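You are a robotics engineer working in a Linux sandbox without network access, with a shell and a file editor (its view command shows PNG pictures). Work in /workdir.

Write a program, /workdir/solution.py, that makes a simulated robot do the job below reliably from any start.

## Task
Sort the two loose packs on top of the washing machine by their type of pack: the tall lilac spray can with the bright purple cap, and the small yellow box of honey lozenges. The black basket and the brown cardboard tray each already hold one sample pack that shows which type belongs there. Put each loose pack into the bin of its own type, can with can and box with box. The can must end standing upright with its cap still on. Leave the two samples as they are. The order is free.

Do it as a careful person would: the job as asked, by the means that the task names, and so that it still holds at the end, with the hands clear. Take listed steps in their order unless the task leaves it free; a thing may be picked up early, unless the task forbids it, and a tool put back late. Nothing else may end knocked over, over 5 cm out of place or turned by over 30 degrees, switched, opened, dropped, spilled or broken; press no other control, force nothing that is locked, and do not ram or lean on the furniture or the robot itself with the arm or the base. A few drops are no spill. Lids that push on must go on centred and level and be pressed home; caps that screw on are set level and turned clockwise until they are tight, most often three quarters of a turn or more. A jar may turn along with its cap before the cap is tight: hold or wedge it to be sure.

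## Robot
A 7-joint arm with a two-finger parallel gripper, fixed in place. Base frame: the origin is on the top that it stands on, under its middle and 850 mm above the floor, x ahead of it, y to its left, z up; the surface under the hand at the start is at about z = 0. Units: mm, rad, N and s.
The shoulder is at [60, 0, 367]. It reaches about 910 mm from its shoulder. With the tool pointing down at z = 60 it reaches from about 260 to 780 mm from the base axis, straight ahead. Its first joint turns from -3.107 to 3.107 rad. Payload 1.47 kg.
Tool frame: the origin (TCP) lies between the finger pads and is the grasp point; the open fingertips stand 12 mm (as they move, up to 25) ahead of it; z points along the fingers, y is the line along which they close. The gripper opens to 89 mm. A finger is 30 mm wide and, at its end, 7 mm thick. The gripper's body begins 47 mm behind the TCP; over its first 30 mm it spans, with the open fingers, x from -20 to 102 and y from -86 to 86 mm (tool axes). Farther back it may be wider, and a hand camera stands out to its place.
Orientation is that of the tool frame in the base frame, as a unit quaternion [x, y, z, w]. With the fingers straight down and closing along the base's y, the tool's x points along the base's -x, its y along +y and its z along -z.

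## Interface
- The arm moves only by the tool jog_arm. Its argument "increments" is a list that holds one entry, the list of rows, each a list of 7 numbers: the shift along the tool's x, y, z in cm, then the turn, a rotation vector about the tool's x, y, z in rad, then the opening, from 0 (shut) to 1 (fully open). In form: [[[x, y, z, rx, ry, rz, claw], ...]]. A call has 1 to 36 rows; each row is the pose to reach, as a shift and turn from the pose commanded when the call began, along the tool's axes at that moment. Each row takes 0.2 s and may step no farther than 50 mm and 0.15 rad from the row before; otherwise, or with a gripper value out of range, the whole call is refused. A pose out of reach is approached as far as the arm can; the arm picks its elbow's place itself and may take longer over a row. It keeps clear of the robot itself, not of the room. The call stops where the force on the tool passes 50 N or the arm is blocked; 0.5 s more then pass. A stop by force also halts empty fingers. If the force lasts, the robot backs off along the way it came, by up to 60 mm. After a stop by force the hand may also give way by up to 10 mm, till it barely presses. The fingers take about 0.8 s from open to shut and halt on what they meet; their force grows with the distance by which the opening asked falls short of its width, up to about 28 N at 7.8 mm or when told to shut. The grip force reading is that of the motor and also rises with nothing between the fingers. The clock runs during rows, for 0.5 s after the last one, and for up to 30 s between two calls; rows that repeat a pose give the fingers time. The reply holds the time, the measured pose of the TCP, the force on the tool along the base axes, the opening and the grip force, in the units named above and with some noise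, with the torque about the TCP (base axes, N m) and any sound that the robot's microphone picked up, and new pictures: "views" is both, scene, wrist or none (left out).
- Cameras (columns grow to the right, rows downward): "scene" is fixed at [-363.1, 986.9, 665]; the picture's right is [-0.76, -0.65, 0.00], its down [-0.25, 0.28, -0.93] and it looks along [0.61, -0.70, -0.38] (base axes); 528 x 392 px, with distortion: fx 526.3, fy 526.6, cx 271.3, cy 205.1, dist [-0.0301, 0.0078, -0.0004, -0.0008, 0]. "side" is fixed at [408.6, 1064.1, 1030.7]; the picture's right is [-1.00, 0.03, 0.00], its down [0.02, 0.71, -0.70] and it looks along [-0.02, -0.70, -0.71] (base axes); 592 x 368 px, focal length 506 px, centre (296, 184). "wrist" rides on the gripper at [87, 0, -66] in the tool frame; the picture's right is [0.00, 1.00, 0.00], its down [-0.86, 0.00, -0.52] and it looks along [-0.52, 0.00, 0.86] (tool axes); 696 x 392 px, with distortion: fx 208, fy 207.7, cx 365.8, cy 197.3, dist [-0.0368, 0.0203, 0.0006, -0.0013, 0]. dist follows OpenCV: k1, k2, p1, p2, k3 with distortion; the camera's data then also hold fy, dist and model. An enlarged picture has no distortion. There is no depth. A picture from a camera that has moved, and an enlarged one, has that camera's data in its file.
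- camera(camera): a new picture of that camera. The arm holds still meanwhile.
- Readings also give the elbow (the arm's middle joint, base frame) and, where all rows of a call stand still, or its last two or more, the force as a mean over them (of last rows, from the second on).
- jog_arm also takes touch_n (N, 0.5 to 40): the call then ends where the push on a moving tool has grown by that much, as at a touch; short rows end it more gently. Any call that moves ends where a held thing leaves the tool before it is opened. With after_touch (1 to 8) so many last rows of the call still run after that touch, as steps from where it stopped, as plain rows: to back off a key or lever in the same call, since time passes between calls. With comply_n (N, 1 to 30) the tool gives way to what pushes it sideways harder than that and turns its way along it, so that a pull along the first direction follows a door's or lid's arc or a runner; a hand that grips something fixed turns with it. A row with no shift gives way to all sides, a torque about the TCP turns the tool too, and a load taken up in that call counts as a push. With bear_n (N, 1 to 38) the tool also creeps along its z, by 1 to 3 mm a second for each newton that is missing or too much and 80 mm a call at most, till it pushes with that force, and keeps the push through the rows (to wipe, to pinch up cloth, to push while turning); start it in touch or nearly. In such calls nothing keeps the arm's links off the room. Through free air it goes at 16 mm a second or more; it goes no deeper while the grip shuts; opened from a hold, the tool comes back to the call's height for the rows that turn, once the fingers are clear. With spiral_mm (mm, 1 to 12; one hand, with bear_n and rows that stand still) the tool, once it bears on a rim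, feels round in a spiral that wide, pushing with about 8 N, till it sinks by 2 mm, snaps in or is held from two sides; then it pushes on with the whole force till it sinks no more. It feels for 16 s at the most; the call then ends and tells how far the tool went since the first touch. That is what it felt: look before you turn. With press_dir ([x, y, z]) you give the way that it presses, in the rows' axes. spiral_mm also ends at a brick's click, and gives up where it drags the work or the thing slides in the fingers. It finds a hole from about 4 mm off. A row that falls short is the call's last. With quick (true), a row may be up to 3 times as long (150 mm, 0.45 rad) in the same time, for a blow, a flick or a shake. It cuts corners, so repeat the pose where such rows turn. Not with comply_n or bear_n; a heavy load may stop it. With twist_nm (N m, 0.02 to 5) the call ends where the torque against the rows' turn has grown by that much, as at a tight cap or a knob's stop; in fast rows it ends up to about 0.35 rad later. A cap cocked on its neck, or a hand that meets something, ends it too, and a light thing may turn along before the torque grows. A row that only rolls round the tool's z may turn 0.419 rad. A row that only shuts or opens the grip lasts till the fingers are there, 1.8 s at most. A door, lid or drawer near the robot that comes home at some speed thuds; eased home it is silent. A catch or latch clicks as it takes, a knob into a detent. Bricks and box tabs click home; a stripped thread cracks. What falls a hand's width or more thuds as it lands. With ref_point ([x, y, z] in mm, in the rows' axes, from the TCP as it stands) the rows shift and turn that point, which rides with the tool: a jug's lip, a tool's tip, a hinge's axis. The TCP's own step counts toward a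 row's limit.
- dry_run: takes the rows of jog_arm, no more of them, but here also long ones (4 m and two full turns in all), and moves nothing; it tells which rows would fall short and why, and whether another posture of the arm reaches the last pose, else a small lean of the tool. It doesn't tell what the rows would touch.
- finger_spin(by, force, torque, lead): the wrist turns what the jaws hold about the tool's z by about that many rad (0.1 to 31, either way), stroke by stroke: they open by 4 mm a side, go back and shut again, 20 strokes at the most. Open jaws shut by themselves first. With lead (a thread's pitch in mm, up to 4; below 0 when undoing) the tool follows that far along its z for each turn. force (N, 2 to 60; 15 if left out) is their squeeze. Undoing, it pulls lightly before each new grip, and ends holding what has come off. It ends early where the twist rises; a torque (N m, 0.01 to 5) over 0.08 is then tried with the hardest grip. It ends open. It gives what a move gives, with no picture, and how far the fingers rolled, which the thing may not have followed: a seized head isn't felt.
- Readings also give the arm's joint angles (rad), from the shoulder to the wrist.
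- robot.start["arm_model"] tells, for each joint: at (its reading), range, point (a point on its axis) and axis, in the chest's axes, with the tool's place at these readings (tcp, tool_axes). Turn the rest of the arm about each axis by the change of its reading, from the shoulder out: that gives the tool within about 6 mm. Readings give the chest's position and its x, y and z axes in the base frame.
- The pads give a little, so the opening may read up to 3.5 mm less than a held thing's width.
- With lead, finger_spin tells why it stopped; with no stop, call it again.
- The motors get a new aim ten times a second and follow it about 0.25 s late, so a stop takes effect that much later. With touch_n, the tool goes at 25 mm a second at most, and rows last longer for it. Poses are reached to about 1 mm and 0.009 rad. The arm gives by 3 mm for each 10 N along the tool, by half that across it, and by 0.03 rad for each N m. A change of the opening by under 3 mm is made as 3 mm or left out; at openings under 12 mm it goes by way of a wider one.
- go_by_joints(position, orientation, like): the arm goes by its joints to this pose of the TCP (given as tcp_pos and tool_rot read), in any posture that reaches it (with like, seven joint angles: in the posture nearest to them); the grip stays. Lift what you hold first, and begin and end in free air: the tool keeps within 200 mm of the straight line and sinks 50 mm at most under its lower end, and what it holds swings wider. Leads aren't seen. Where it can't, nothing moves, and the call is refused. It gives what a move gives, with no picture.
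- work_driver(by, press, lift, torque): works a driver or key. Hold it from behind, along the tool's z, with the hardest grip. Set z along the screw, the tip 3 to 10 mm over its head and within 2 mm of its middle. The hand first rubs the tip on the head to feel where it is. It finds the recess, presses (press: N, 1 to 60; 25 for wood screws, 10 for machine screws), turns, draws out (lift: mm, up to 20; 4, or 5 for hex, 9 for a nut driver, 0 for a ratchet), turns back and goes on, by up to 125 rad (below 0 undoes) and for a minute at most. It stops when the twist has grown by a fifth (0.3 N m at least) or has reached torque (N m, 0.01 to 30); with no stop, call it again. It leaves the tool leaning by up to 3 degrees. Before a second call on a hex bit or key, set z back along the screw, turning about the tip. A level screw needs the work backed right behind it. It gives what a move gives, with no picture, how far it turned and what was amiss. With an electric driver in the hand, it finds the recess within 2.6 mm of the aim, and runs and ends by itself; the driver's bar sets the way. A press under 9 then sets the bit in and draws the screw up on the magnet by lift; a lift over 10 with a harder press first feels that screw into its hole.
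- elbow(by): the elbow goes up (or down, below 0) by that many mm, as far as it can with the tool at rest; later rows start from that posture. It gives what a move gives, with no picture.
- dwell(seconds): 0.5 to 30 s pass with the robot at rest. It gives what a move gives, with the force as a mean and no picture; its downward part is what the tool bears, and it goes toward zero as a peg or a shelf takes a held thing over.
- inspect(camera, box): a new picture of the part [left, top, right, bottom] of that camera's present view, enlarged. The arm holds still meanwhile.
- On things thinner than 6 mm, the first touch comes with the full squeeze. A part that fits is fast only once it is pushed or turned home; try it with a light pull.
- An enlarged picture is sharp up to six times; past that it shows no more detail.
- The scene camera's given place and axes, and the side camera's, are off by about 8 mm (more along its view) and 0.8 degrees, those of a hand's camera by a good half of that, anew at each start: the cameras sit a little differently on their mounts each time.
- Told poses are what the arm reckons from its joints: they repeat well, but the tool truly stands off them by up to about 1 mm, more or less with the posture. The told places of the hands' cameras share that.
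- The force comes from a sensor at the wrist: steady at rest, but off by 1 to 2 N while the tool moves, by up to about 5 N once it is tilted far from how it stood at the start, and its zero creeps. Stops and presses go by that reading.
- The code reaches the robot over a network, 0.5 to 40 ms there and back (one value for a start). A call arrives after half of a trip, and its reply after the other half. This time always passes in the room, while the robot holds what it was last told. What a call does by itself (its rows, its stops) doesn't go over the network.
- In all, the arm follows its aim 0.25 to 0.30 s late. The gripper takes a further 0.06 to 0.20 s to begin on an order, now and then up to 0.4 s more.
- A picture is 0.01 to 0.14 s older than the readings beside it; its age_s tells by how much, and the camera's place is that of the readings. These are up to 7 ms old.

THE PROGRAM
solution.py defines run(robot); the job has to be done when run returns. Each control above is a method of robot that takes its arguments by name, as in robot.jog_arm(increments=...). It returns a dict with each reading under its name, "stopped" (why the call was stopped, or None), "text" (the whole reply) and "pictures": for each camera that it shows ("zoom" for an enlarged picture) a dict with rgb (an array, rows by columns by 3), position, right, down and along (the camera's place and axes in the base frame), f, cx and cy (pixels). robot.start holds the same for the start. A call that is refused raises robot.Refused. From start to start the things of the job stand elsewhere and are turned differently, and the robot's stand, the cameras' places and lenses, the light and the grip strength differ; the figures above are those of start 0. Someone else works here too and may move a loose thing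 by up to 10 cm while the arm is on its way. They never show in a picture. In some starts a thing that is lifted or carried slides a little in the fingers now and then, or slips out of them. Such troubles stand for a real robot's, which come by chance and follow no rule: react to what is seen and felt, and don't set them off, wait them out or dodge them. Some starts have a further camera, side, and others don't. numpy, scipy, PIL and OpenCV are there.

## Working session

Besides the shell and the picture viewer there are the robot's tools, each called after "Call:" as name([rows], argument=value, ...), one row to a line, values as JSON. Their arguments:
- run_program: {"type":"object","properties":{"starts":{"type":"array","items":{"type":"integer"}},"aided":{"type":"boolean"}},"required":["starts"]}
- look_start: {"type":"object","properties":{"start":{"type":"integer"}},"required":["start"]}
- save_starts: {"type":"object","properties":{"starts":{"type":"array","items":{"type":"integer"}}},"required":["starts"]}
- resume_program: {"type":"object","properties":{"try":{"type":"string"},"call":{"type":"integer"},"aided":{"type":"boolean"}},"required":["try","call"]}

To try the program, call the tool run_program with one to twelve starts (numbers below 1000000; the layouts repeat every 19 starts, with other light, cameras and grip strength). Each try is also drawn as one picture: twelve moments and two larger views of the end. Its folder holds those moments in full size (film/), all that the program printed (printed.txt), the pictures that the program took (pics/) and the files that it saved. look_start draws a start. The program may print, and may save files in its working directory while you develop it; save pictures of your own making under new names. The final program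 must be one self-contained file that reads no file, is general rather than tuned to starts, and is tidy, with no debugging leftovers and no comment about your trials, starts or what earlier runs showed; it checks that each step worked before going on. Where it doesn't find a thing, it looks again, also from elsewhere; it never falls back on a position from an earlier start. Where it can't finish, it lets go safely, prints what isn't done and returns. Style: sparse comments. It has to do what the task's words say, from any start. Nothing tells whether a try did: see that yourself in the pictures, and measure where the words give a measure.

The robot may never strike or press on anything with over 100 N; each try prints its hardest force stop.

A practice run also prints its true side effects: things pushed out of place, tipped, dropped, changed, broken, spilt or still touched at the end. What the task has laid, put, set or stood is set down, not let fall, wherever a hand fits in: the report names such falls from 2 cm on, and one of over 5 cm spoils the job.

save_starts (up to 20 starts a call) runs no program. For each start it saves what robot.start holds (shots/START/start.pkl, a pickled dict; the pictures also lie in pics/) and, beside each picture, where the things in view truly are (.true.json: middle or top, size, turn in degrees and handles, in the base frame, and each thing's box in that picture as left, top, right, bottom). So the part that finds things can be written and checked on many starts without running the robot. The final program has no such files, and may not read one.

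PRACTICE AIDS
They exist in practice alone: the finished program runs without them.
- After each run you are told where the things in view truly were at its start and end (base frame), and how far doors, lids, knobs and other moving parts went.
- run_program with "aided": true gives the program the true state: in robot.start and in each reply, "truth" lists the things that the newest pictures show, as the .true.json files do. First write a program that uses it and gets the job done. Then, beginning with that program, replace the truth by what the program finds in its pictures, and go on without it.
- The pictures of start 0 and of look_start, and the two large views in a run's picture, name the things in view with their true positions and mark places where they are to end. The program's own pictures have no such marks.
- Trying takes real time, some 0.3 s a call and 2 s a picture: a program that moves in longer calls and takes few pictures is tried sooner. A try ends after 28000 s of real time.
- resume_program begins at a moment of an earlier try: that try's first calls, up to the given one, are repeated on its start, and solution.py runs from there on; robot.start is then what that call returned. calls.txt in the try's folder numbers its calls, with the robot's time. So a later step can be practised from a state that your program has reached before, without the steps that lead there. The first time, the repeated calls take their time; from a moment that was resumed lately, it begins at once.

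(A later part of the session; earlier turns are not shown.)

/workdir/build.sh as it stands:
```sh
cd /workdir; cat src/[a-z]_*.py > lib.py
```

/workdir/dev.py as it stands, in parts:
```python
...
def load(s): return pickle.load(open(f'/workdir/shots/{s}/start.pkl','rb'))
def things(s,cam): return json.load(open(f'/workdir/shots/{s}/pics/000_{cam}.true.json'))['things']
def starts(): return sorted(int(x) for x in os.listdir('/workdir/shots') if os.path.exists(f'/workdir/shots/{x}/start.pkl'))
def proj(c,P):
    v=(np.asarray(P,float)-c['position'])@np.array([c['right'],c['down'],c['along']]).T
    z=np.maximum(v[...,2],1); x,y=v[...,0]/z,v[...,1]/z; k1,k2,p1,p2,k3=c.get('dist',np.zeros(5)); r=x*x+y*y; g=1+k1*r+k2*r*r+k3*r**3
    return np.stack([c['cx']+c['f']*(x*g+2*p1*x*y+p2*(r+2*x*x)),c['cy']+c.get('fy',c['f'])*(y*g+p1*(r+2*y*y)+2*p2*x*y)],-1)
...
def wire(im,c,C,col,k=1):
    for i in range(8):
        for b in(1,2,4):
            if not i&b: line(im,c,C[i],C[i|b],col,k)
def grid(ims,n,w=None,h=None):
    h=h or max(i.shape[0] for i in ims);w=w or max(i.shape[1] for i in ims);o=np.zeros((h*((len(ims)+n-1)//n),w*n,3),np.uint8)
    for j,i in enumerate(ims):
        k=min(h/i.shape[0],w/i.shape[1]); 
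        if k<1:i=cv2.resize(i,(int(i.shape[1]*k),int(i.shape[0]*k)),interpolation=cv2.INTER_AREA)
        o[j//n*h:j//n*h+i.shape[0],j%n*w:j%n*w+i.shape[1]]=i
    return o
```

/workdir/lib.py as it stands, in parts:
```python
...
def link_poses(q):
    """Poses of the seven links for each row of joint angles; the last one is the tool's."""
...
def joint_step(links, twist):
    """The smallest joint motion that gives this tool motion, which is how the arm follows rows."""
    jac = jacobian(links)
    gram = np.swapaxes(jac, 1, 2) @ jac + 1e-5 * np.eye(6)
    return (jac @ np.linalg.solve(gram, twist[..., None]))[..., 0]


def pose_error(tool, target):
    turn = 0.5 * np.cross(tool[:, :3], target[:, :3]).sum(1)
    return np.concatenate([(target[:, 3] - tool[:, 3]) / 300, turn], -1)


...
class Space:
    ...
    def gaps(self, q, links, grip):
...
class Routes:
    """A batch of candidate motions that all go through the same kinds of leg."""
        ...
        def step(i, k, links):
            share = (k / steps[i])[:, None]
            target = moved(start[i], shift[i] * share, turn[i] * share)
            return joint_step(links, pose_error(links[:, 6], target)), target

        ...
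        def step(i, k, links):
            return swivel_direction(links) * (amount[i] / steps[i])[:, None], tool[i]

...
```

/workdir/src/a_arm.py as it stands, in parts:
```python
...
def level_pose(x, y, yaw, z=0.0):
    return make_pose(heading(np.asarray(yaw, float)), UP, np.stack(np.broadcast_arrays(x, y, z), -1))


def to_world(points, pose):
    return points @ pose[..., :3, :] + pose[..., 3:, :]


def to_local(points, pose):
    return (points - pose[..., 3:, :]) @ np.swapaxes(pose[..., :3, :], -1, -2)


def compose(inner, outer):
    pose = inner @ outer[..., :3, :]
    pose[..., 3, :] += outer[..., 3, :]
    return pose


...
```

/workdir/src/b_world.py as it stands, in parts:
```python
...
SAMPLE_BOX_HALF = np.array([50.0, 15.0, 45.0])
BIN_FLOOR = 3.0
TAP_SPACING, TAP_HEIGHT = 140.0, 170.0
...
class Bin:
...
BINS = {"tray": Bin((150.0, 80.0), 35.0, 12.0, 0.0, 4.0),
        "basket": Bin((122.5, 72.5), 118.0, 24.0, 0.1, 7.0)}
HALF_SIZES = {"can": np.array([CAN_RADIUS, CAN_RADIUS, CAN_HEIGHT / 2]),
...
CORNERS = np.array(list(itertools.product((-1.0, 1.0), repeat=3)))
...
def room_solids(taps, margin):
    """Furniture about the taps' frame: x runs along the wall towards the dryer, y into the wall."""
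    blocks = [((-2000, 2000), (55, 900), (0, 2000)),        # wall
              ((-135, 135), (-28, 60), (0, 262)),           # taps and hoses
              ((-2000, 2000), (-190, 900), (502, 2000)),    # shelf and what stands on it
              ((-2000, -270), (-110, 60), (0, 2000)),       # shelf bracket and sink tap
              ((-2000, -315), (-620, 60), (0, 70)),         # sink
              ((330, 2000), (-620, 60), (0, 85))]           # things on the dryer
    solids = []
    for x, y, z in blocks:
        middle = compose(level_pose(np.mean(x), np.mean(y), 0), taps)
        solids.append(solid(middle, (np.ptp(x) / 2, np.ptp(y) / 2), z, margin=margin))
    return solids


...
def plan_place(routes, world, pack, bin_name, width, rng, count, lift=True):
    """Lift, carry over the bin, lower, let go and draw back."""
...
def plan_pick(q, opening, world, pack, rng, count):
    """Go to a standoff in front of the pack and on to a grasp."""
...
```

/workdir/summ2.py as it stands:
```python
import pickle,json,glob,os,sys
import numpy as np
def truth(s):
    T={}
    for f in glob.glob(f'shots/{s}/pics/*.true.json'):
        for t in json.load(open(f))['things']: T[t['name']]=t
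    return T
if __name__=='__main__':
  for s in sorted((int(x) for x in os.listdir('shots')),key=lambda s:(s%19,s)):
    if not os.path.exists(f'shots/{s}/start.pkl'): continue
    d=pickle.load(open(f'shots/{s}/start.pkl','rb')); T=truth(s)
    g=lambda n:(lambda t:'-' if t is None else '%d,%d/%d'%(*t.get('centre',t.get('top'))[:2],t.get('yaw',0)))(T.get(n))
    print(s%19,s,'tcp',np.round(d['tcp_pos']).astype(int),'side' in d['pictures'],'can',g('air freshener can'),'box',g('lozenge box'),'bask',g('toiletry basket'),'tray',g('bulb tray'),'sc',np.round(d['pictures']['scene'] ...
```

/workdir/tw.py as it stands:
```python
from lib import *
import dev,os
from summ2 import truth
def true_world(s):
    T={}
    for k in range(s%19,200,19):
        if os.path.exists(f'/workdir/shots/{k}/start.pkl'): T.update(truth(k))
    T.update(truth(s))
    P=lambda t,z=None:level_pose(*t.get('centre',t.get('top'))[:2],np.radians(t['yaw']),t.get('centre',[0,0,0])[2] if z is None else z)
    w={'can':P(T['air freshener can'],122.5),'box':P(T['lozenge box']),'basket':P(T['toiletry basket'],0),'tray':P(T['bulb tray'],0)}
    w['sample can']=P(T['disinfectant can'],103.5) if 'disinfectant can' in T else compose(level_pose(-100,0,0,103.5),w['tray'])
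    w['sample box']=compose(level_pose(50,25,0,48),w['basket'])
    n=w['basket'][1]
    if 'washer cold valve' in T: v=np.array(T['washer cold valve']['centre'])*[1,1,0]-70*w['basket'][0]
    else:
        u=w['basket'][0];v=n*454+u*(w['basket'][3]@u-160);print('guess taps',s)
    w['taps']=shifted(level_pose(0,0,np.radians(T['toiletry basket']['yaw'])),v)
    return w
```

View /workdir/m1.png

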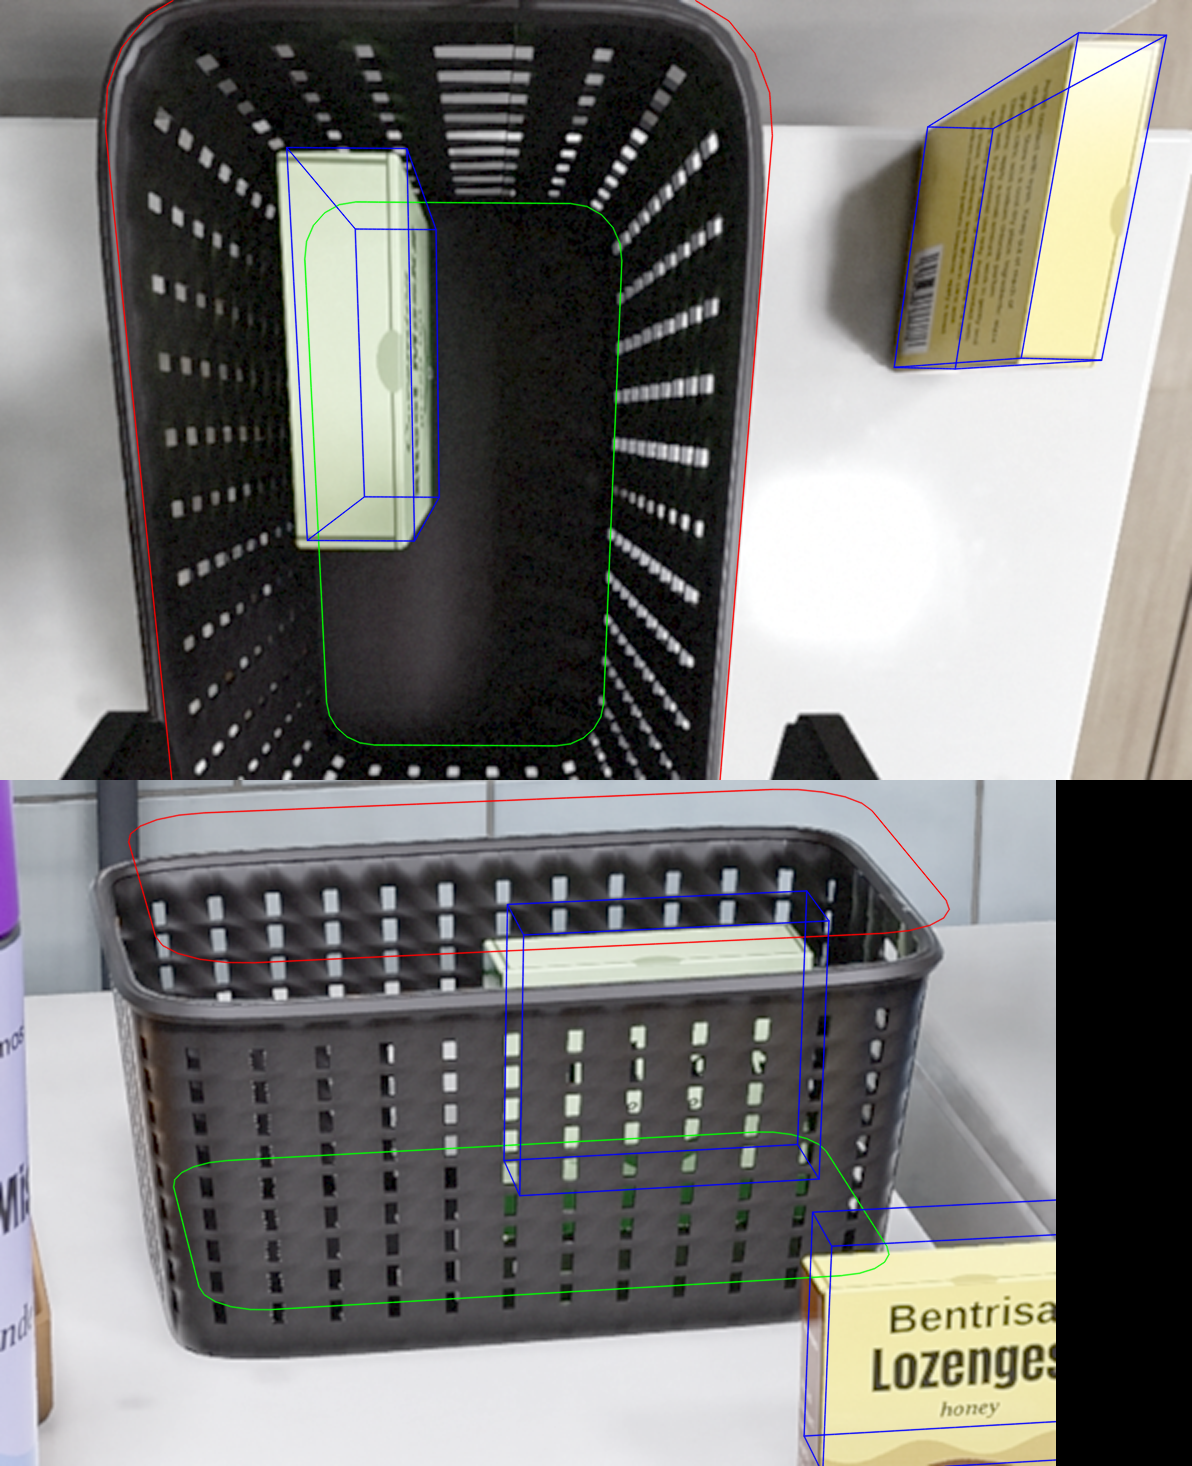

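```bash
cd /workdir && export OMP_NUM_THREADS=1 OPENBLAS_NUM_THREADS=1 && cat > lay.py <<'E'
from tw import *
import matplotlib; matplotlib.use('Agg')
E
python -c "import matplotlib" ; cat > lay.py <<'E'
from tw import *
import cv2
ims=[]
for s in [0,1]+list(range(3,19)):
    w=true_world(s);im=np.full((300,330,3),255,np.uint8);k=0.25
    def px(P):P=np.atleast_2d(P);return np.round(np.c_[90+P[:,0]*k,150-P[:,1]*k]).astype(np.int32)
    def rect(p,h,col,t=1):cv2.polylines(im,[px(to_world(np.array([[1,1,0],[-1,1,0],[-1,-1,0],[1,-1,0]])*[h[0],h[1],0],p))],True,col,t,cv2.LINE_AA)
    rect(level_pose(0,32,0),(140,168),(0,0,0));cv2.circle(im,tuple(map(int,px([60,0,0])[0])),13,(0,0,0),1);cv2.circle(im,tuple(map(int,px([-105,160,0])[0])),8,(0,0,0),-1)
    rect(w['tray'],(150,80),(30,90,160));rect(w['basket'],(122,72),(0,0,0),2);rect(w['sample box'],(50,15),(0,180,0));rect(w['box'],(42,12),(0,180,220),2)
    cv2.circle(im,tuple(map(int,px(w['can'][3])[0])),7,(255,0,150),-1);cv2.circle(im,tuple(map(int,px(w['sample can'][3])[0])),7,(120,80,120),1)
    for y,col in((55,(255,0,0)),(-190,(180,180,180))):cv2.polylines(im,[px(to_world(np.array([[-900,y,0],[900,y,0]]),w['taps']))],False,col,1)
    rect(compose(level_pose(0,16,0),w['taps']),(135,44),(0,0,255))
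    cv2.drawMarker(im,tuple(map(int,px(dev.load(s)['tcp_pos'])[0])),(0,0,255),0,8)
    cv2.putText(im,str(s),(5,20),0,.7,(0,0,0),2);cv2.rectangle(im,(0,0),(329,299),(0,0,0));ims.append(im)
cv2.imwrite('m1.png',dev.grid(ims,5))
E
python lay.py
```

```text
guess taps 14Traceback (most recent call last):
  File "<string>", line 1, in <module>
    import matplotlib
ModuleNotFoundError: No module named 'matplotlib'
```

View /workdir/m1.png

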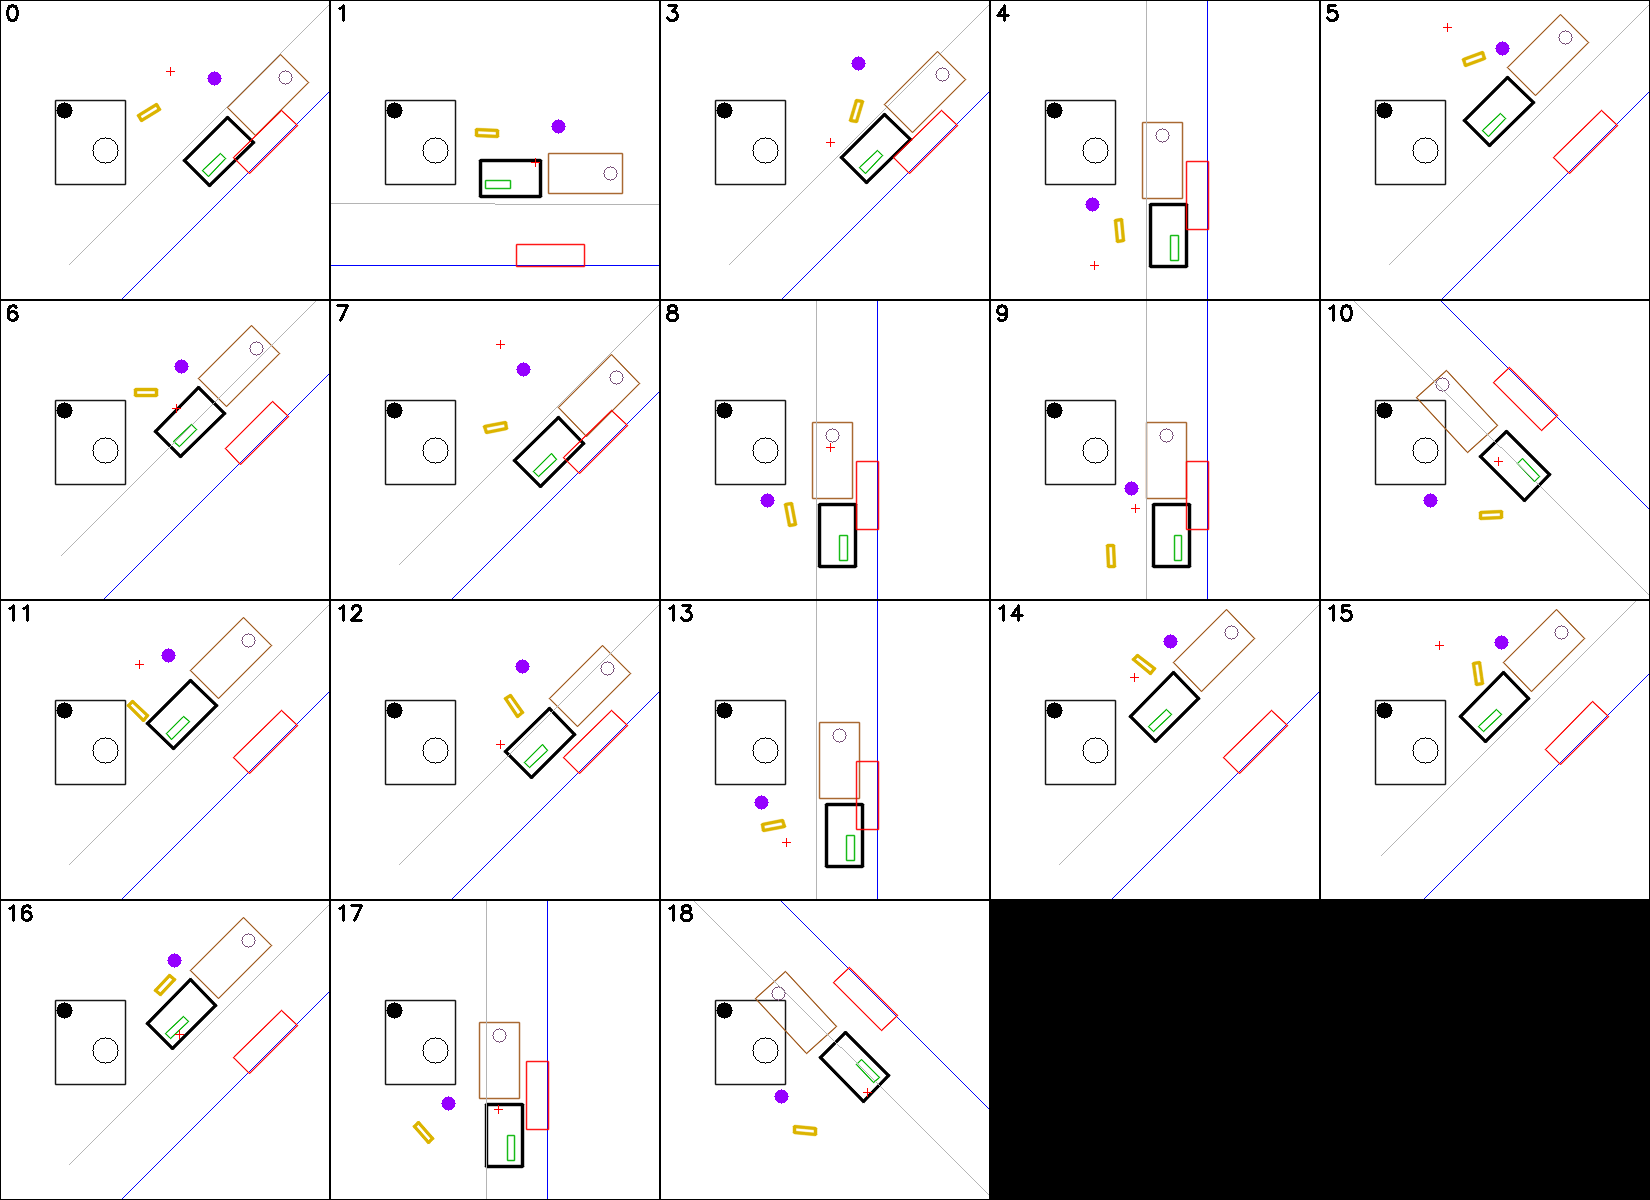

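```bash
cd /workdir && export OMP_NUM_THREADS=1 OPENBLAS_NUM_THREADS=1 && cat > v9.py <<'E'
from tw import *
import cv2
for s in dev.starts():
    w=true_world(s)
    P=dev.load(s)['pictures']
    print(s,*[(c,to_local(P[c]['position'][None],w['taps'])[0].round().astype(int).tolist()) for c in('scene','side')],end=' | ')
    if s%3==0:print()
names={}
for s in dev.starts():
    w=true_world(s)
    for c in('scene','side','wrist'):
        for t in dev.things(s,c):
            if 'centre' in t: names.setdefault(t['name'],set()).add((*(to_local(np.array([t['centre']]),w['taps'])[0]/10).round().astype(int).tolist(),*np.round(t.get('size',[])).astype(int).tolist()))
print()
for k,v in names.items():print(k,sorted(v)[:3],len(v))
E
python v9.py
```

```text
0 ('scene', [79, -1409, 665]) ('side', [-522, -917, 1031]) | 
1 ('scene', [-74, -1535, 543]) ('side', [-389, -403, 884]) | 3 ('scene', [35, -1085, 341]) ('side', [-469, -500, 774]) | 
4 ('scene', [1439, -602, 810]) ('side', [706, -301, 649]) | 5 ('scene', [-333, -1564, 435]) ('side', [-602, -492, 672]) | 6 ('scene', [-678, -483, 479]) ('side', [-209, -704, 860]) | 
7 ('scene', [-571, -800, 352]) ('side', [-793, -312, 1005]) | 8 ('scene', [812, -349, 382]) ('side', [838, -765, 903]) | 9 ('scene', [754, -386, 516]) ('side', [223, -785, 813]) | 
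10 ('scene', [769, -370, 481]) ('side', [268, -838, 861]) | 11 ('scene', [-432, -1046, 384]) ('side', [-522, -341, 765]) | 12 ('scene', [54, -1083, 411]) ('side', [-365, -565, 831]) | 
13 ('scene', [791, -420, 475]) ('side', [330, -810, 805]) | guess taps 14
14 ('scene', [9, -1181, 457]) ('side', [-608, -234, 1120]) | 15 ('scene', [161, -1231, 365]) ('side', [-423, -139, 779]) | 
16 ('scene', [63, -1186, 331]) ('side', [-457, -275, 806]) | 17 ('scene', [810, -254, 399]) ('side', [370, -1179, 975]) | 18 ('scene', [766, -434, 455]) ('side', [306, -1211, 991]) | 
19 ('scene', [181, -1133, 370]) ('side', [-504, -421, 809]) | 20 ('scene', [625, -1106, 382]) ('side', [-687, -554, 1089]) | 22 ('scene', [-252, -1397, 350]) ('side', [-418, -491, 819]) | 23 ('scene', [793, -506, 428]) ('side', [146, -889, 794]) | 24 ('scene', [96, -1203, 412]) ('side', [-568, -695, 621]) | 
25 ('scene', [380, -1087, 498]) ('side', [-582, -430, 693]) | 26 ('scene', [-369, -979, 320]) ('side', [168, -841, 820]) | 27 ('scene', [810, -305, 396]) ('side', [409, -814, 732]) | 
28 ('scene', [731, -624, 376]) ('side', [312, -740, 808]) | 29 ('scene', [757, -207, 454]) ('side', [495, -881, 657]) | 30 ('scene', [-250, -1153, 396]) ('side', [68, -934, 865]) | 
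31 ('scene', [-652, -594, 461]) ('side', [-181, -717, 844]) | 32 ('scene', [1480, -370, 791]) ('side', [477, -769, 730]) | guess taps 33
33 ('scene', [532, -1076, 386]) ('side', [55, -1286, 979]) | 
34 ('scene', [19, -1145, 307]) ('side', [-651, -703, 1032]) | 35 ('scene', [-408, -1068, 318]) ('side', [-495, -433, 782]) | 36 ('scene', [1132, -314, 558]) ('side', [281, -914, 759]) | 
guess taps 14
guess taps 33

lozenge box [(8, -53, 4, 85, 24, 70), (8, -30, 4, 85, 24, 70), (10, -52, 4, 85, 24, 70)] 18
air freshener can [(-5, -51, 11, 54, 54, 212), (-5, -45, 11, 54, 54, 212), (-4, -31, 11, 54, 54, 212)] 17
air freshener can cap [(-5, -51, 22, 61, 54, 50), (-5, -45, 22, 61, 54, 50), (-4, -31, 22, 61, 54, 50)] 17
washing machine program dial [(-1, -58, -7), (0, -58, -7)] 2
washing machine power button [(15, -57, -9)] 1
washing machine start button [(25, -57, -9), (26, -57, -9)] 2
toiletry basket [(16, -34, 6, 245, 145, 118), (16, -31, 6, 245, 145, 118), (16, -30, 6, 245, 145, 118)] 12
face mask box [(21, -31, 5, 100, 30, 90), (21, -29, 5, 100, 30, 90), (21, -27, 5, 100, 30, 90)] 11
disinfectant can cap [(-28, -18, 18, 61, 54, 50), (-24, -36, 18, 61, 54, 50), (-24, -34, 18, 61, 54, 50)] 11
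wool wash bottle [(5, -12, 62, 76, 49, 185), (6, -4, 62, 76, 49, 185)] 2
stain powder tub [(16, -10, 59, 104, 104, 111), (17, -10, 59, 104, 104, 111), (29, -10, 59, 104, 104, 111)] 3
bulb tray [(-16, -21, 2, 300, 160, 35), (-14, -36, 2, 300, 160, 35), (-14, -34, 2, 300, 160, 35)] 10
disinfectant can [(-28, -18, 9, 54, 54, 167), (-24, -36, 9, 54, 54, 167), (-24, -34, 9, 54, 54, 167)] 10
washer cold valve [(7, 0, 17)] 1
fabric softener bottle [(-21, -12, 65, 110, 66, 245), (-6, -12, 65, 110, 66, 245)] 2
washer hot valve [(-7, 0, 17)] 1
stain powder tub cap [(16, -10, 64, 118, 104, 16), (17, -10, 64, 118, 104, 16), (29, -10, 64, 118, 104, 16)] 3
handkerchief [(49, -33, 0)] 1
stain stick [(39, -14, 58, 38, 38, 99), (39, -13, 58, 38, 38, 99), (39, -9, 58, 38, 38, 99)] 4
stain stick cap [(39, -13, 62, 42, 38, 30)] 1
spray starch can [(45, -13, 62, 56, 56, 187), (45, -5, 62, 56, 56, 187)] 2
washing machine soap drawer [(-19, -49, -8)] 1
lint vacuum [(69, -13, 3, 270, 52, 52), (70, -13, 3, 270, 52, 52)] 2
dryer sheet box [(59, -11, 59, 170, 70, 115)] 1
```

```bash
cd /workdir && export OMP_NUM_THREADS=1 OPENBLAS_NUM_THREADS=1 && cat > v10.py <<'E'
from tw import *
import cv2,sys
ims=[]
for a in sys.argv[1:]:
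    s,cam=a.split(':');s=int(s)
    w=true_world(s);c=dev.load(s)['pictures'][cam];k=1.5
    im=cv2.resize(c['rgb'][...,::-1],None,fx=k,fy=k,interpolation=cv2.INTER_CUBIC)
    for x,y,z,col in(((-400,700),(-190,55),(502,530),(0,0,255)),((-135,135),(-28,55),(0,262),(0,255,0))):
        dev.wire(im,c,to_world(np.array(list(itertools.product(x,y,z)),float),w['taps']),col,k)
    dev.wire(im,c,to_world(CORNERS*[122,72,59]+[0,0,59],w['basket']),(255,0,0),k)
    dev.wire(im,c,to_world(CORNERS*[150,80,17]+[0,0,18],w['tray']),(255,0,0),k)
    ims.append(im)
cv2.imwrite('m1.png',dev.grid(ims,2))
E
python v10.py 15:side 29:scene 17:scene 3:scene
```

```text
(no output)
```

View /workdir/m1.png

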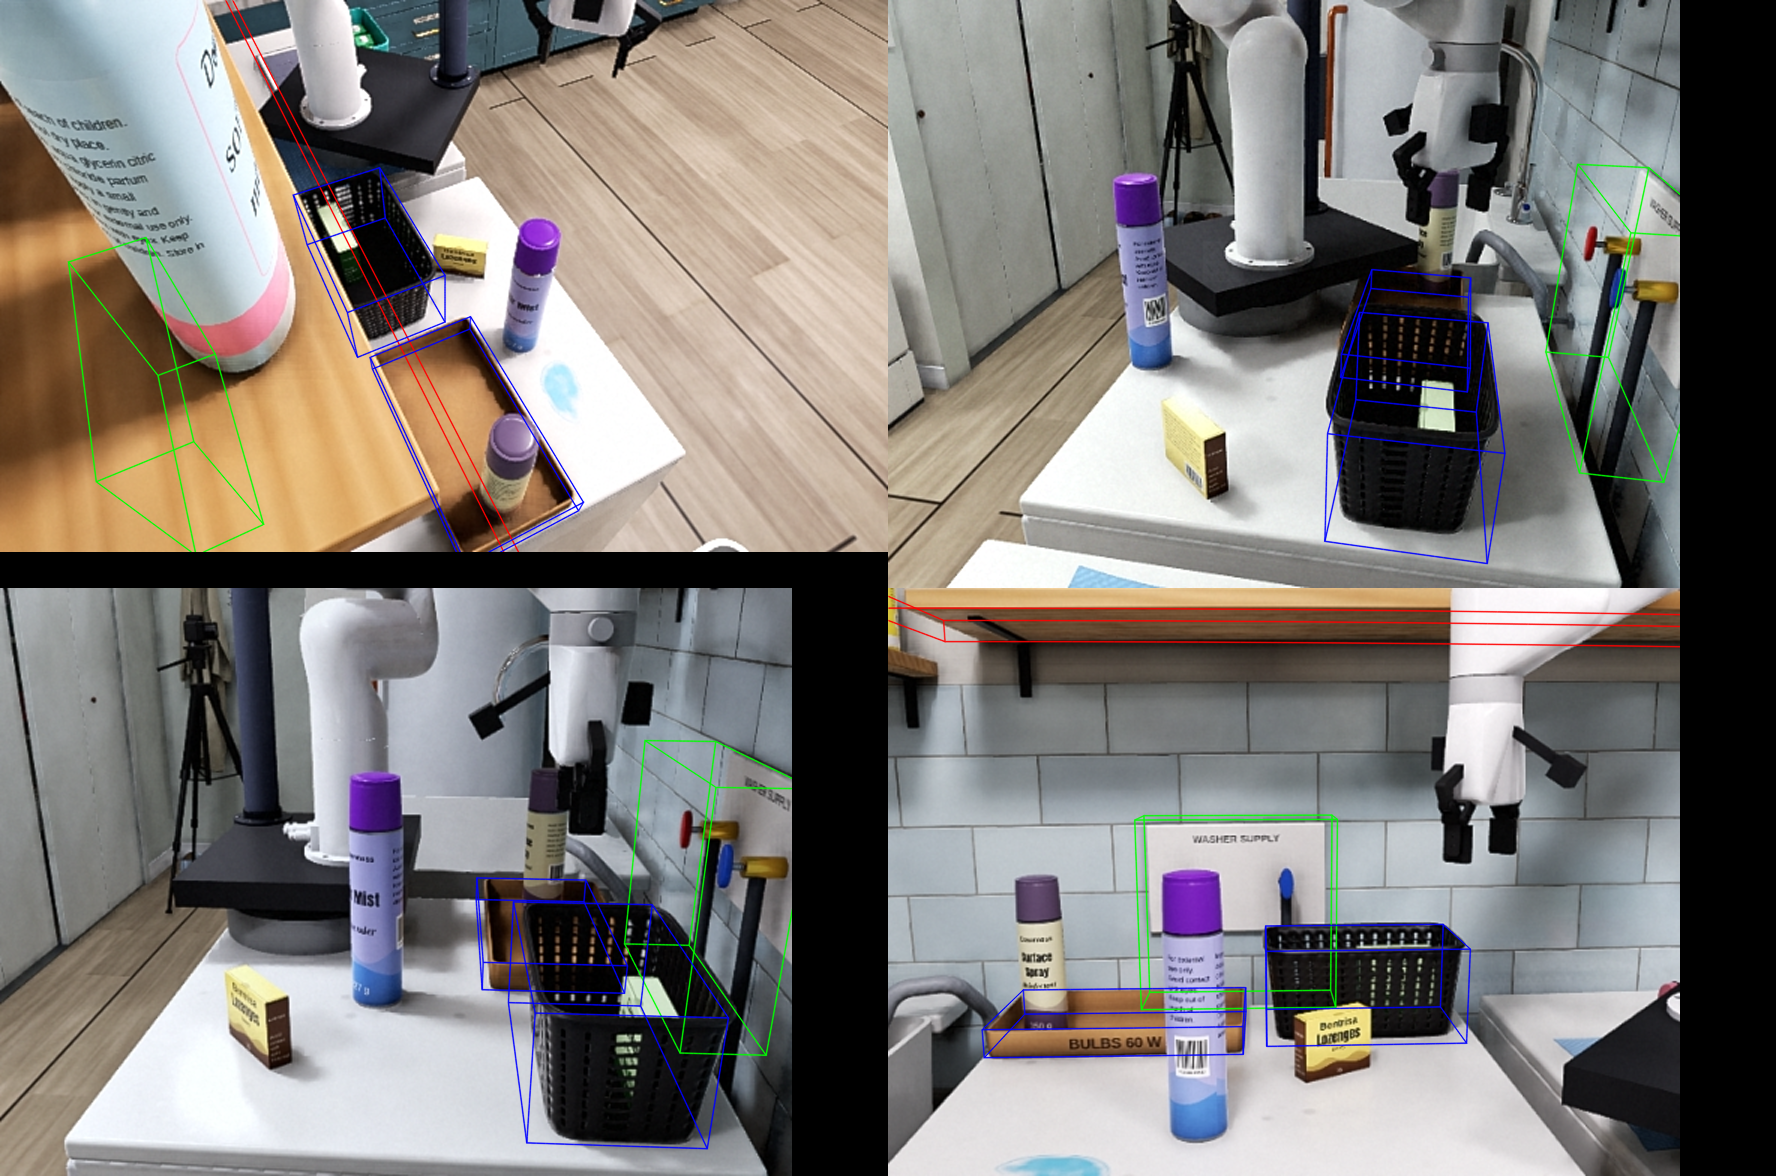

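```bash
cd /workdir && export OMP_NUM_THREADS=1 OPENBLAS_NUM_THREADS=1 && cat > v11.py <<'E'
from tw import *
import cv2
for s in dev.starts():
    if s%19==14: continue
    w=true_world(s)
    for cam in('side','scene'):
        c=dev.load(s)['pictures'][cam];p=to_local(c['position'][None],w['taps'])[0]
        if p[2]<600: continue
        hsv=cv2.cvtColor(c['rgb'],cv2.COLOR_RGB2HSV).astype(float);m=((hsv[...,0]>8)&(hsv[...,0]<24)&(hsv[...,1]>95)).astype(float)
        out=[]
        for x in(-300,-200,-100,0,100,200,300,400,500):
            ys=np.arange(-260,-100,1.);z=530 if p[1]>-175 else 502
            u=dev.proj(c,to_world(np.c_[ys*0+x,ys,ys*0+z],w['taps']))
            if (u<1).any() or (u>np.array(m.shape[::-1])-2).any():continue
            v=map_coordinates(m,u.T[::-1],order=1)
            if v[:30].mean()<.1 and v[-50:-20].mean()>.9: out.append(int(ys[np.argmax(v>.5)]))
        if out:print(s,cam,p.round(),out)
E
python v11.py
```

```text
1 side [-389. -403.  884.] [-170, -170, -169]
4 side [ 706. -301.  649.] [-167, -167, -169]
4 scene [1439. -602.  810.] [-155]
6 side [-209. -704.  860.] [-154]
7 side [-793. -312. 1005.] [-208]
8 side [ 838. -765.  903.] [-157]
11 side [-522. -341.  765.] [-166, -167, -168]
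12 side [-365. -565.  831.] [-155]
15 side [-423. -139.  779.] [-221]
16 side [-457. -275.  806.] [-260, -173]
17 side [  370. -1179.   975.] [-170, -175, -172, -168, -166, -162]
18 side [  306. -1211.   991.] [-155, -152, -151]
19 side [-504. -421.  809.] [-213, -166, -166]
20 side [-687. -554. 1089.] [-192, -170, -170]
22 side [-418. -491.  819.] [-161, -159]
27 side [ 409. -814.  732.] [-158, -159]
31 side [-181. -717.  844.] [-154]
32 scene [1480. -370.  791.] [-161]
34 side [-651. -703. 1032.] [-167, -168]
35 side [-495. -433.  782.] [-164]
```

```bash
cd /workdir && export OMP_NUM_THREADS=1 OPENBLAS_NUM_THREADS=1 && python - <<'E'
import re
p='src/b_world.py';s=open(p).read()
s=s.replace('BIN_FLOOR = 3.0','BIN_FLOOR = 4.0').replace('Bin((122.5, 72.5), 118.0, 24.0, 0.1, 7.0)','Bin((122.5, 72.5), 118.0, 29.0, 0.07, 6.0)')
s=s.replace('''              ((-135, 135), (-28, 60), (0, 262)),           # taps and hoses
              ((-2000, 2000), (-190, 900), (502, 2000)),    # shelf and what stands on it
''','''              ((-90, 90), (-12, 60), (0, 195)),             # taps and hoses
              ((-135, 135), (40, 60), (0, 262)),            # panel behind the taps
              ((-2000, 2000), (-172, 900), (502, 2000)),    # shelf and what stands on it
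''')
open(p,'w').write(s)
E
sh build.sh; cat > pdiag.py <<'E'
from tw import *
import lib,time,sys,collections
np.set_printoptions(suppress=True,precision=2,linewidth=170)
def names(sp,w):
    def nm(s):
        for k,p in w.items():
            if k!='taps' and np.hypot(*(np.array(s[:2])-p[3,:2]))<1:return k
        if s[7]==-1000:return 'table'
        return {502:'shelf'}.get(s[7],{195:'taps',262:'panel',70:'sink',85:'dryer'}.get(s[8],'wall'))
    n=['arm-'+nm(s) for s in sp.solids+sp.arm_solids]+['hand-'+nm(s) for s in sp.solids]+['mast','plate','column','self1','self2','self3']+['q%d'%i for i in range(1,8)]
    if sp.load is not None:n+=['load-'+nm(s) for s in sp.load_solids]+['load-plate','load-col','load-mast','load-arm']
    return n
W={}
def advance(self, space, kind, steps, step):
    q = self.path[:, -1].copy();links = link_poses(q);floor = np.minimum(space.gaps(q, links, self.grip) - 1.5, 0)
    alive = np.ones(len(q), bool);C=collections.Counter();n=names(space,W)
    for k in range(1, int(steps.max()) + 1):
        i = np.flatnonzero(alive & (steps >= k))
        if not len(i):break
        motion, target = step(i, k, links[i]);near = link_poses(q[i] + motion);fix = joint_step(near, pose_error(near[:, 6], target))
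        q[i] += motion + fix;links[i] = link_poses(q[i]);g = space.gaps(q[i], links[i], self.grip[i])-floor[i]
        ok=(np.abs(motion).max(1) < 0.3) & (np.abs(fix).max(1) < 0.05)
        alive[i]=(g>0).all(1)&ok
        for a,b,o in zip(alive[i],g.argmin(1),ok):
            if not a:C[n[b] if o else 'singular']+=1
    print('   ',kind,len(q),'->',alive.sum(),dict(C.most_common(5)))
    return orig(self,space,kind,steps,step)
orig=Routes.advance;Routes.advance=advance
if __name__=='__main__':
  s=int(sys.argv[1]);w=true_world(s);W.update(w);q=dev.load(s)['joint angles'];rng=np.random.default_rng(0);N=800
  pack=sys.argv[2];b={'box':'basket','can':'tray'}[pack]
  if len(sys.argv)>3: w.pop('box' if pack=='can' else 'can')
  r,wd=plan_pick(q,88.8,w,pack,rng,N);print('picked',len(r));r=plan_place(r,w,pack,b,wd,rng,N);print(len(r))
E
for a in "4 can x" "0 box" "8 box" "9 can x"; do echo == $a; python pdiag.py $a; done
```

```text
== 4 can x
    move 800 -> 672 {'mast': 37, 'arm-shelf': 35, 'q7': 35, 'singular': 13, 'q4': 3}
    swivel 800 -> 795 {'mast': 2, 'q7': 2, 'arm-shelf': 1}
    move 795 -> 502 {'arm-shelf': 98, 'q7': 93, 'mast': 58, 'hand-can': 19, 'q4': 17}
    move 800 -> 49 {'q7': 440, 'arm-shelf': 174, 'mast': 69, 'hand-can': 37, 'q4': 23}
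    swivel 800 -> 676 {'q7': 108, 'arm-shelf': 10, 'q1': 3, 'arm-can': 2, 'q2': 1}
    approach 676 -> 581 {'q7': 58, 'arm-shelf': 33, 'q2': 3, 'q1': 1}
picked 581
    lift 800 -> 777 {'arm-shelf': 23}
    move 800 -> 413 {'q7': 201, 'arm-shelf': 86, 'load-plate': 86, 'column': 6, 'self2': 4}
    swivel 800 -> 680 {'q7': 60, 'arm-shelf': 58, 'self2': 2}
    move 680 -> 314 {'q7': 172, 'arm-shelf': 104, 'load-plate': 78, 'column': 7, 'load-arm': 3}
    move 800 -> 0 {'q7': 365, 'arm-shelf': 240, 'load-plate': 184, 'column': 4, 'load-arm': 4}
0
== 0 box
    move 800 -> 694 {'q7': 86, 'arm-shelf': 8, 'singular': 3, 'hand-can': 2, 'q4': 2}
    swivel 800 -> 789 {'q7': 4, 'mast': 4, 'arm-shelf': 3}
    move 789 -> 611 {'q7': 96, 'q4': 43, 'arm-shelf': 18, 'hand-can': 9, 'mast': 7}
    move 800 -> 371 {'q7': 252, 'q4': 145, 'mast': 14, 'arm-shelf': 12, 'arm-can': 4}
    swivel 800 -> 772 {'arm-shelf': 19, 'mast': 9}
    approach 772 -> 731 {'singular': 21, 'arm-shelf': 12, 'q4': 3, 'q7': 3, 'self1': 2}
picked 731
    lift 800 -> 800 {}
    move 800 -> 697 {'arm-shelf': 76, 'hand-can': 10, 'mast': 8, 'q4': 6, 'self1': 1}
    swivel 800 -> 765 {'mast': 33, 'arm-shelf': 2}
    move 765 -> 471 {'arm-shelf': 270, 'hand-can': 8, 'hand-shelf': 4, 'q7': 4, 'mast': 3}
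    move 800 -> 0 {'arm-shelf': 785, 'hand-can': 7, 'q7': 4, 'load-can': 3, 'hand-shelf': 1}
0
== 8 box
    move 800 -> 310 {'mast': 185, 'arm-shelf': 145, 'hand-wall': 73, 'hand-sample can': 70, 'q7': 11}
    swivel 800 -> 651 {'mast': 80, 'q7': 69}
    move 651 -> 308 {'mast': 187, 'hand-sample can': 84, 'arm-shelf': 53, 'hand-wall': 12, 'q7': 5}
    move 800 -> 0 {'hand-sample can': 622, 'mast': 178}
picked 0
0
== 9 can x
    move 800 -> 347 {'arm-shelf': 312, 'mast': 125, 'q7': 12, 'hand-can': 3, 'hand-shelf': 1}
    swivel 800 -> 719 {'mast': 58, 'arm-shelf': 23}
    move 719 -> 353 {'arm-shelf': 284, 'mast': 42, 'q7': 29, 'hand-can': 10, 'q4': 1}
    move 800 -> 0 {'arm-shelf': 588, 'q7': 197, 'hand-can': 9, 'mast': 6}
picked 0
0
```

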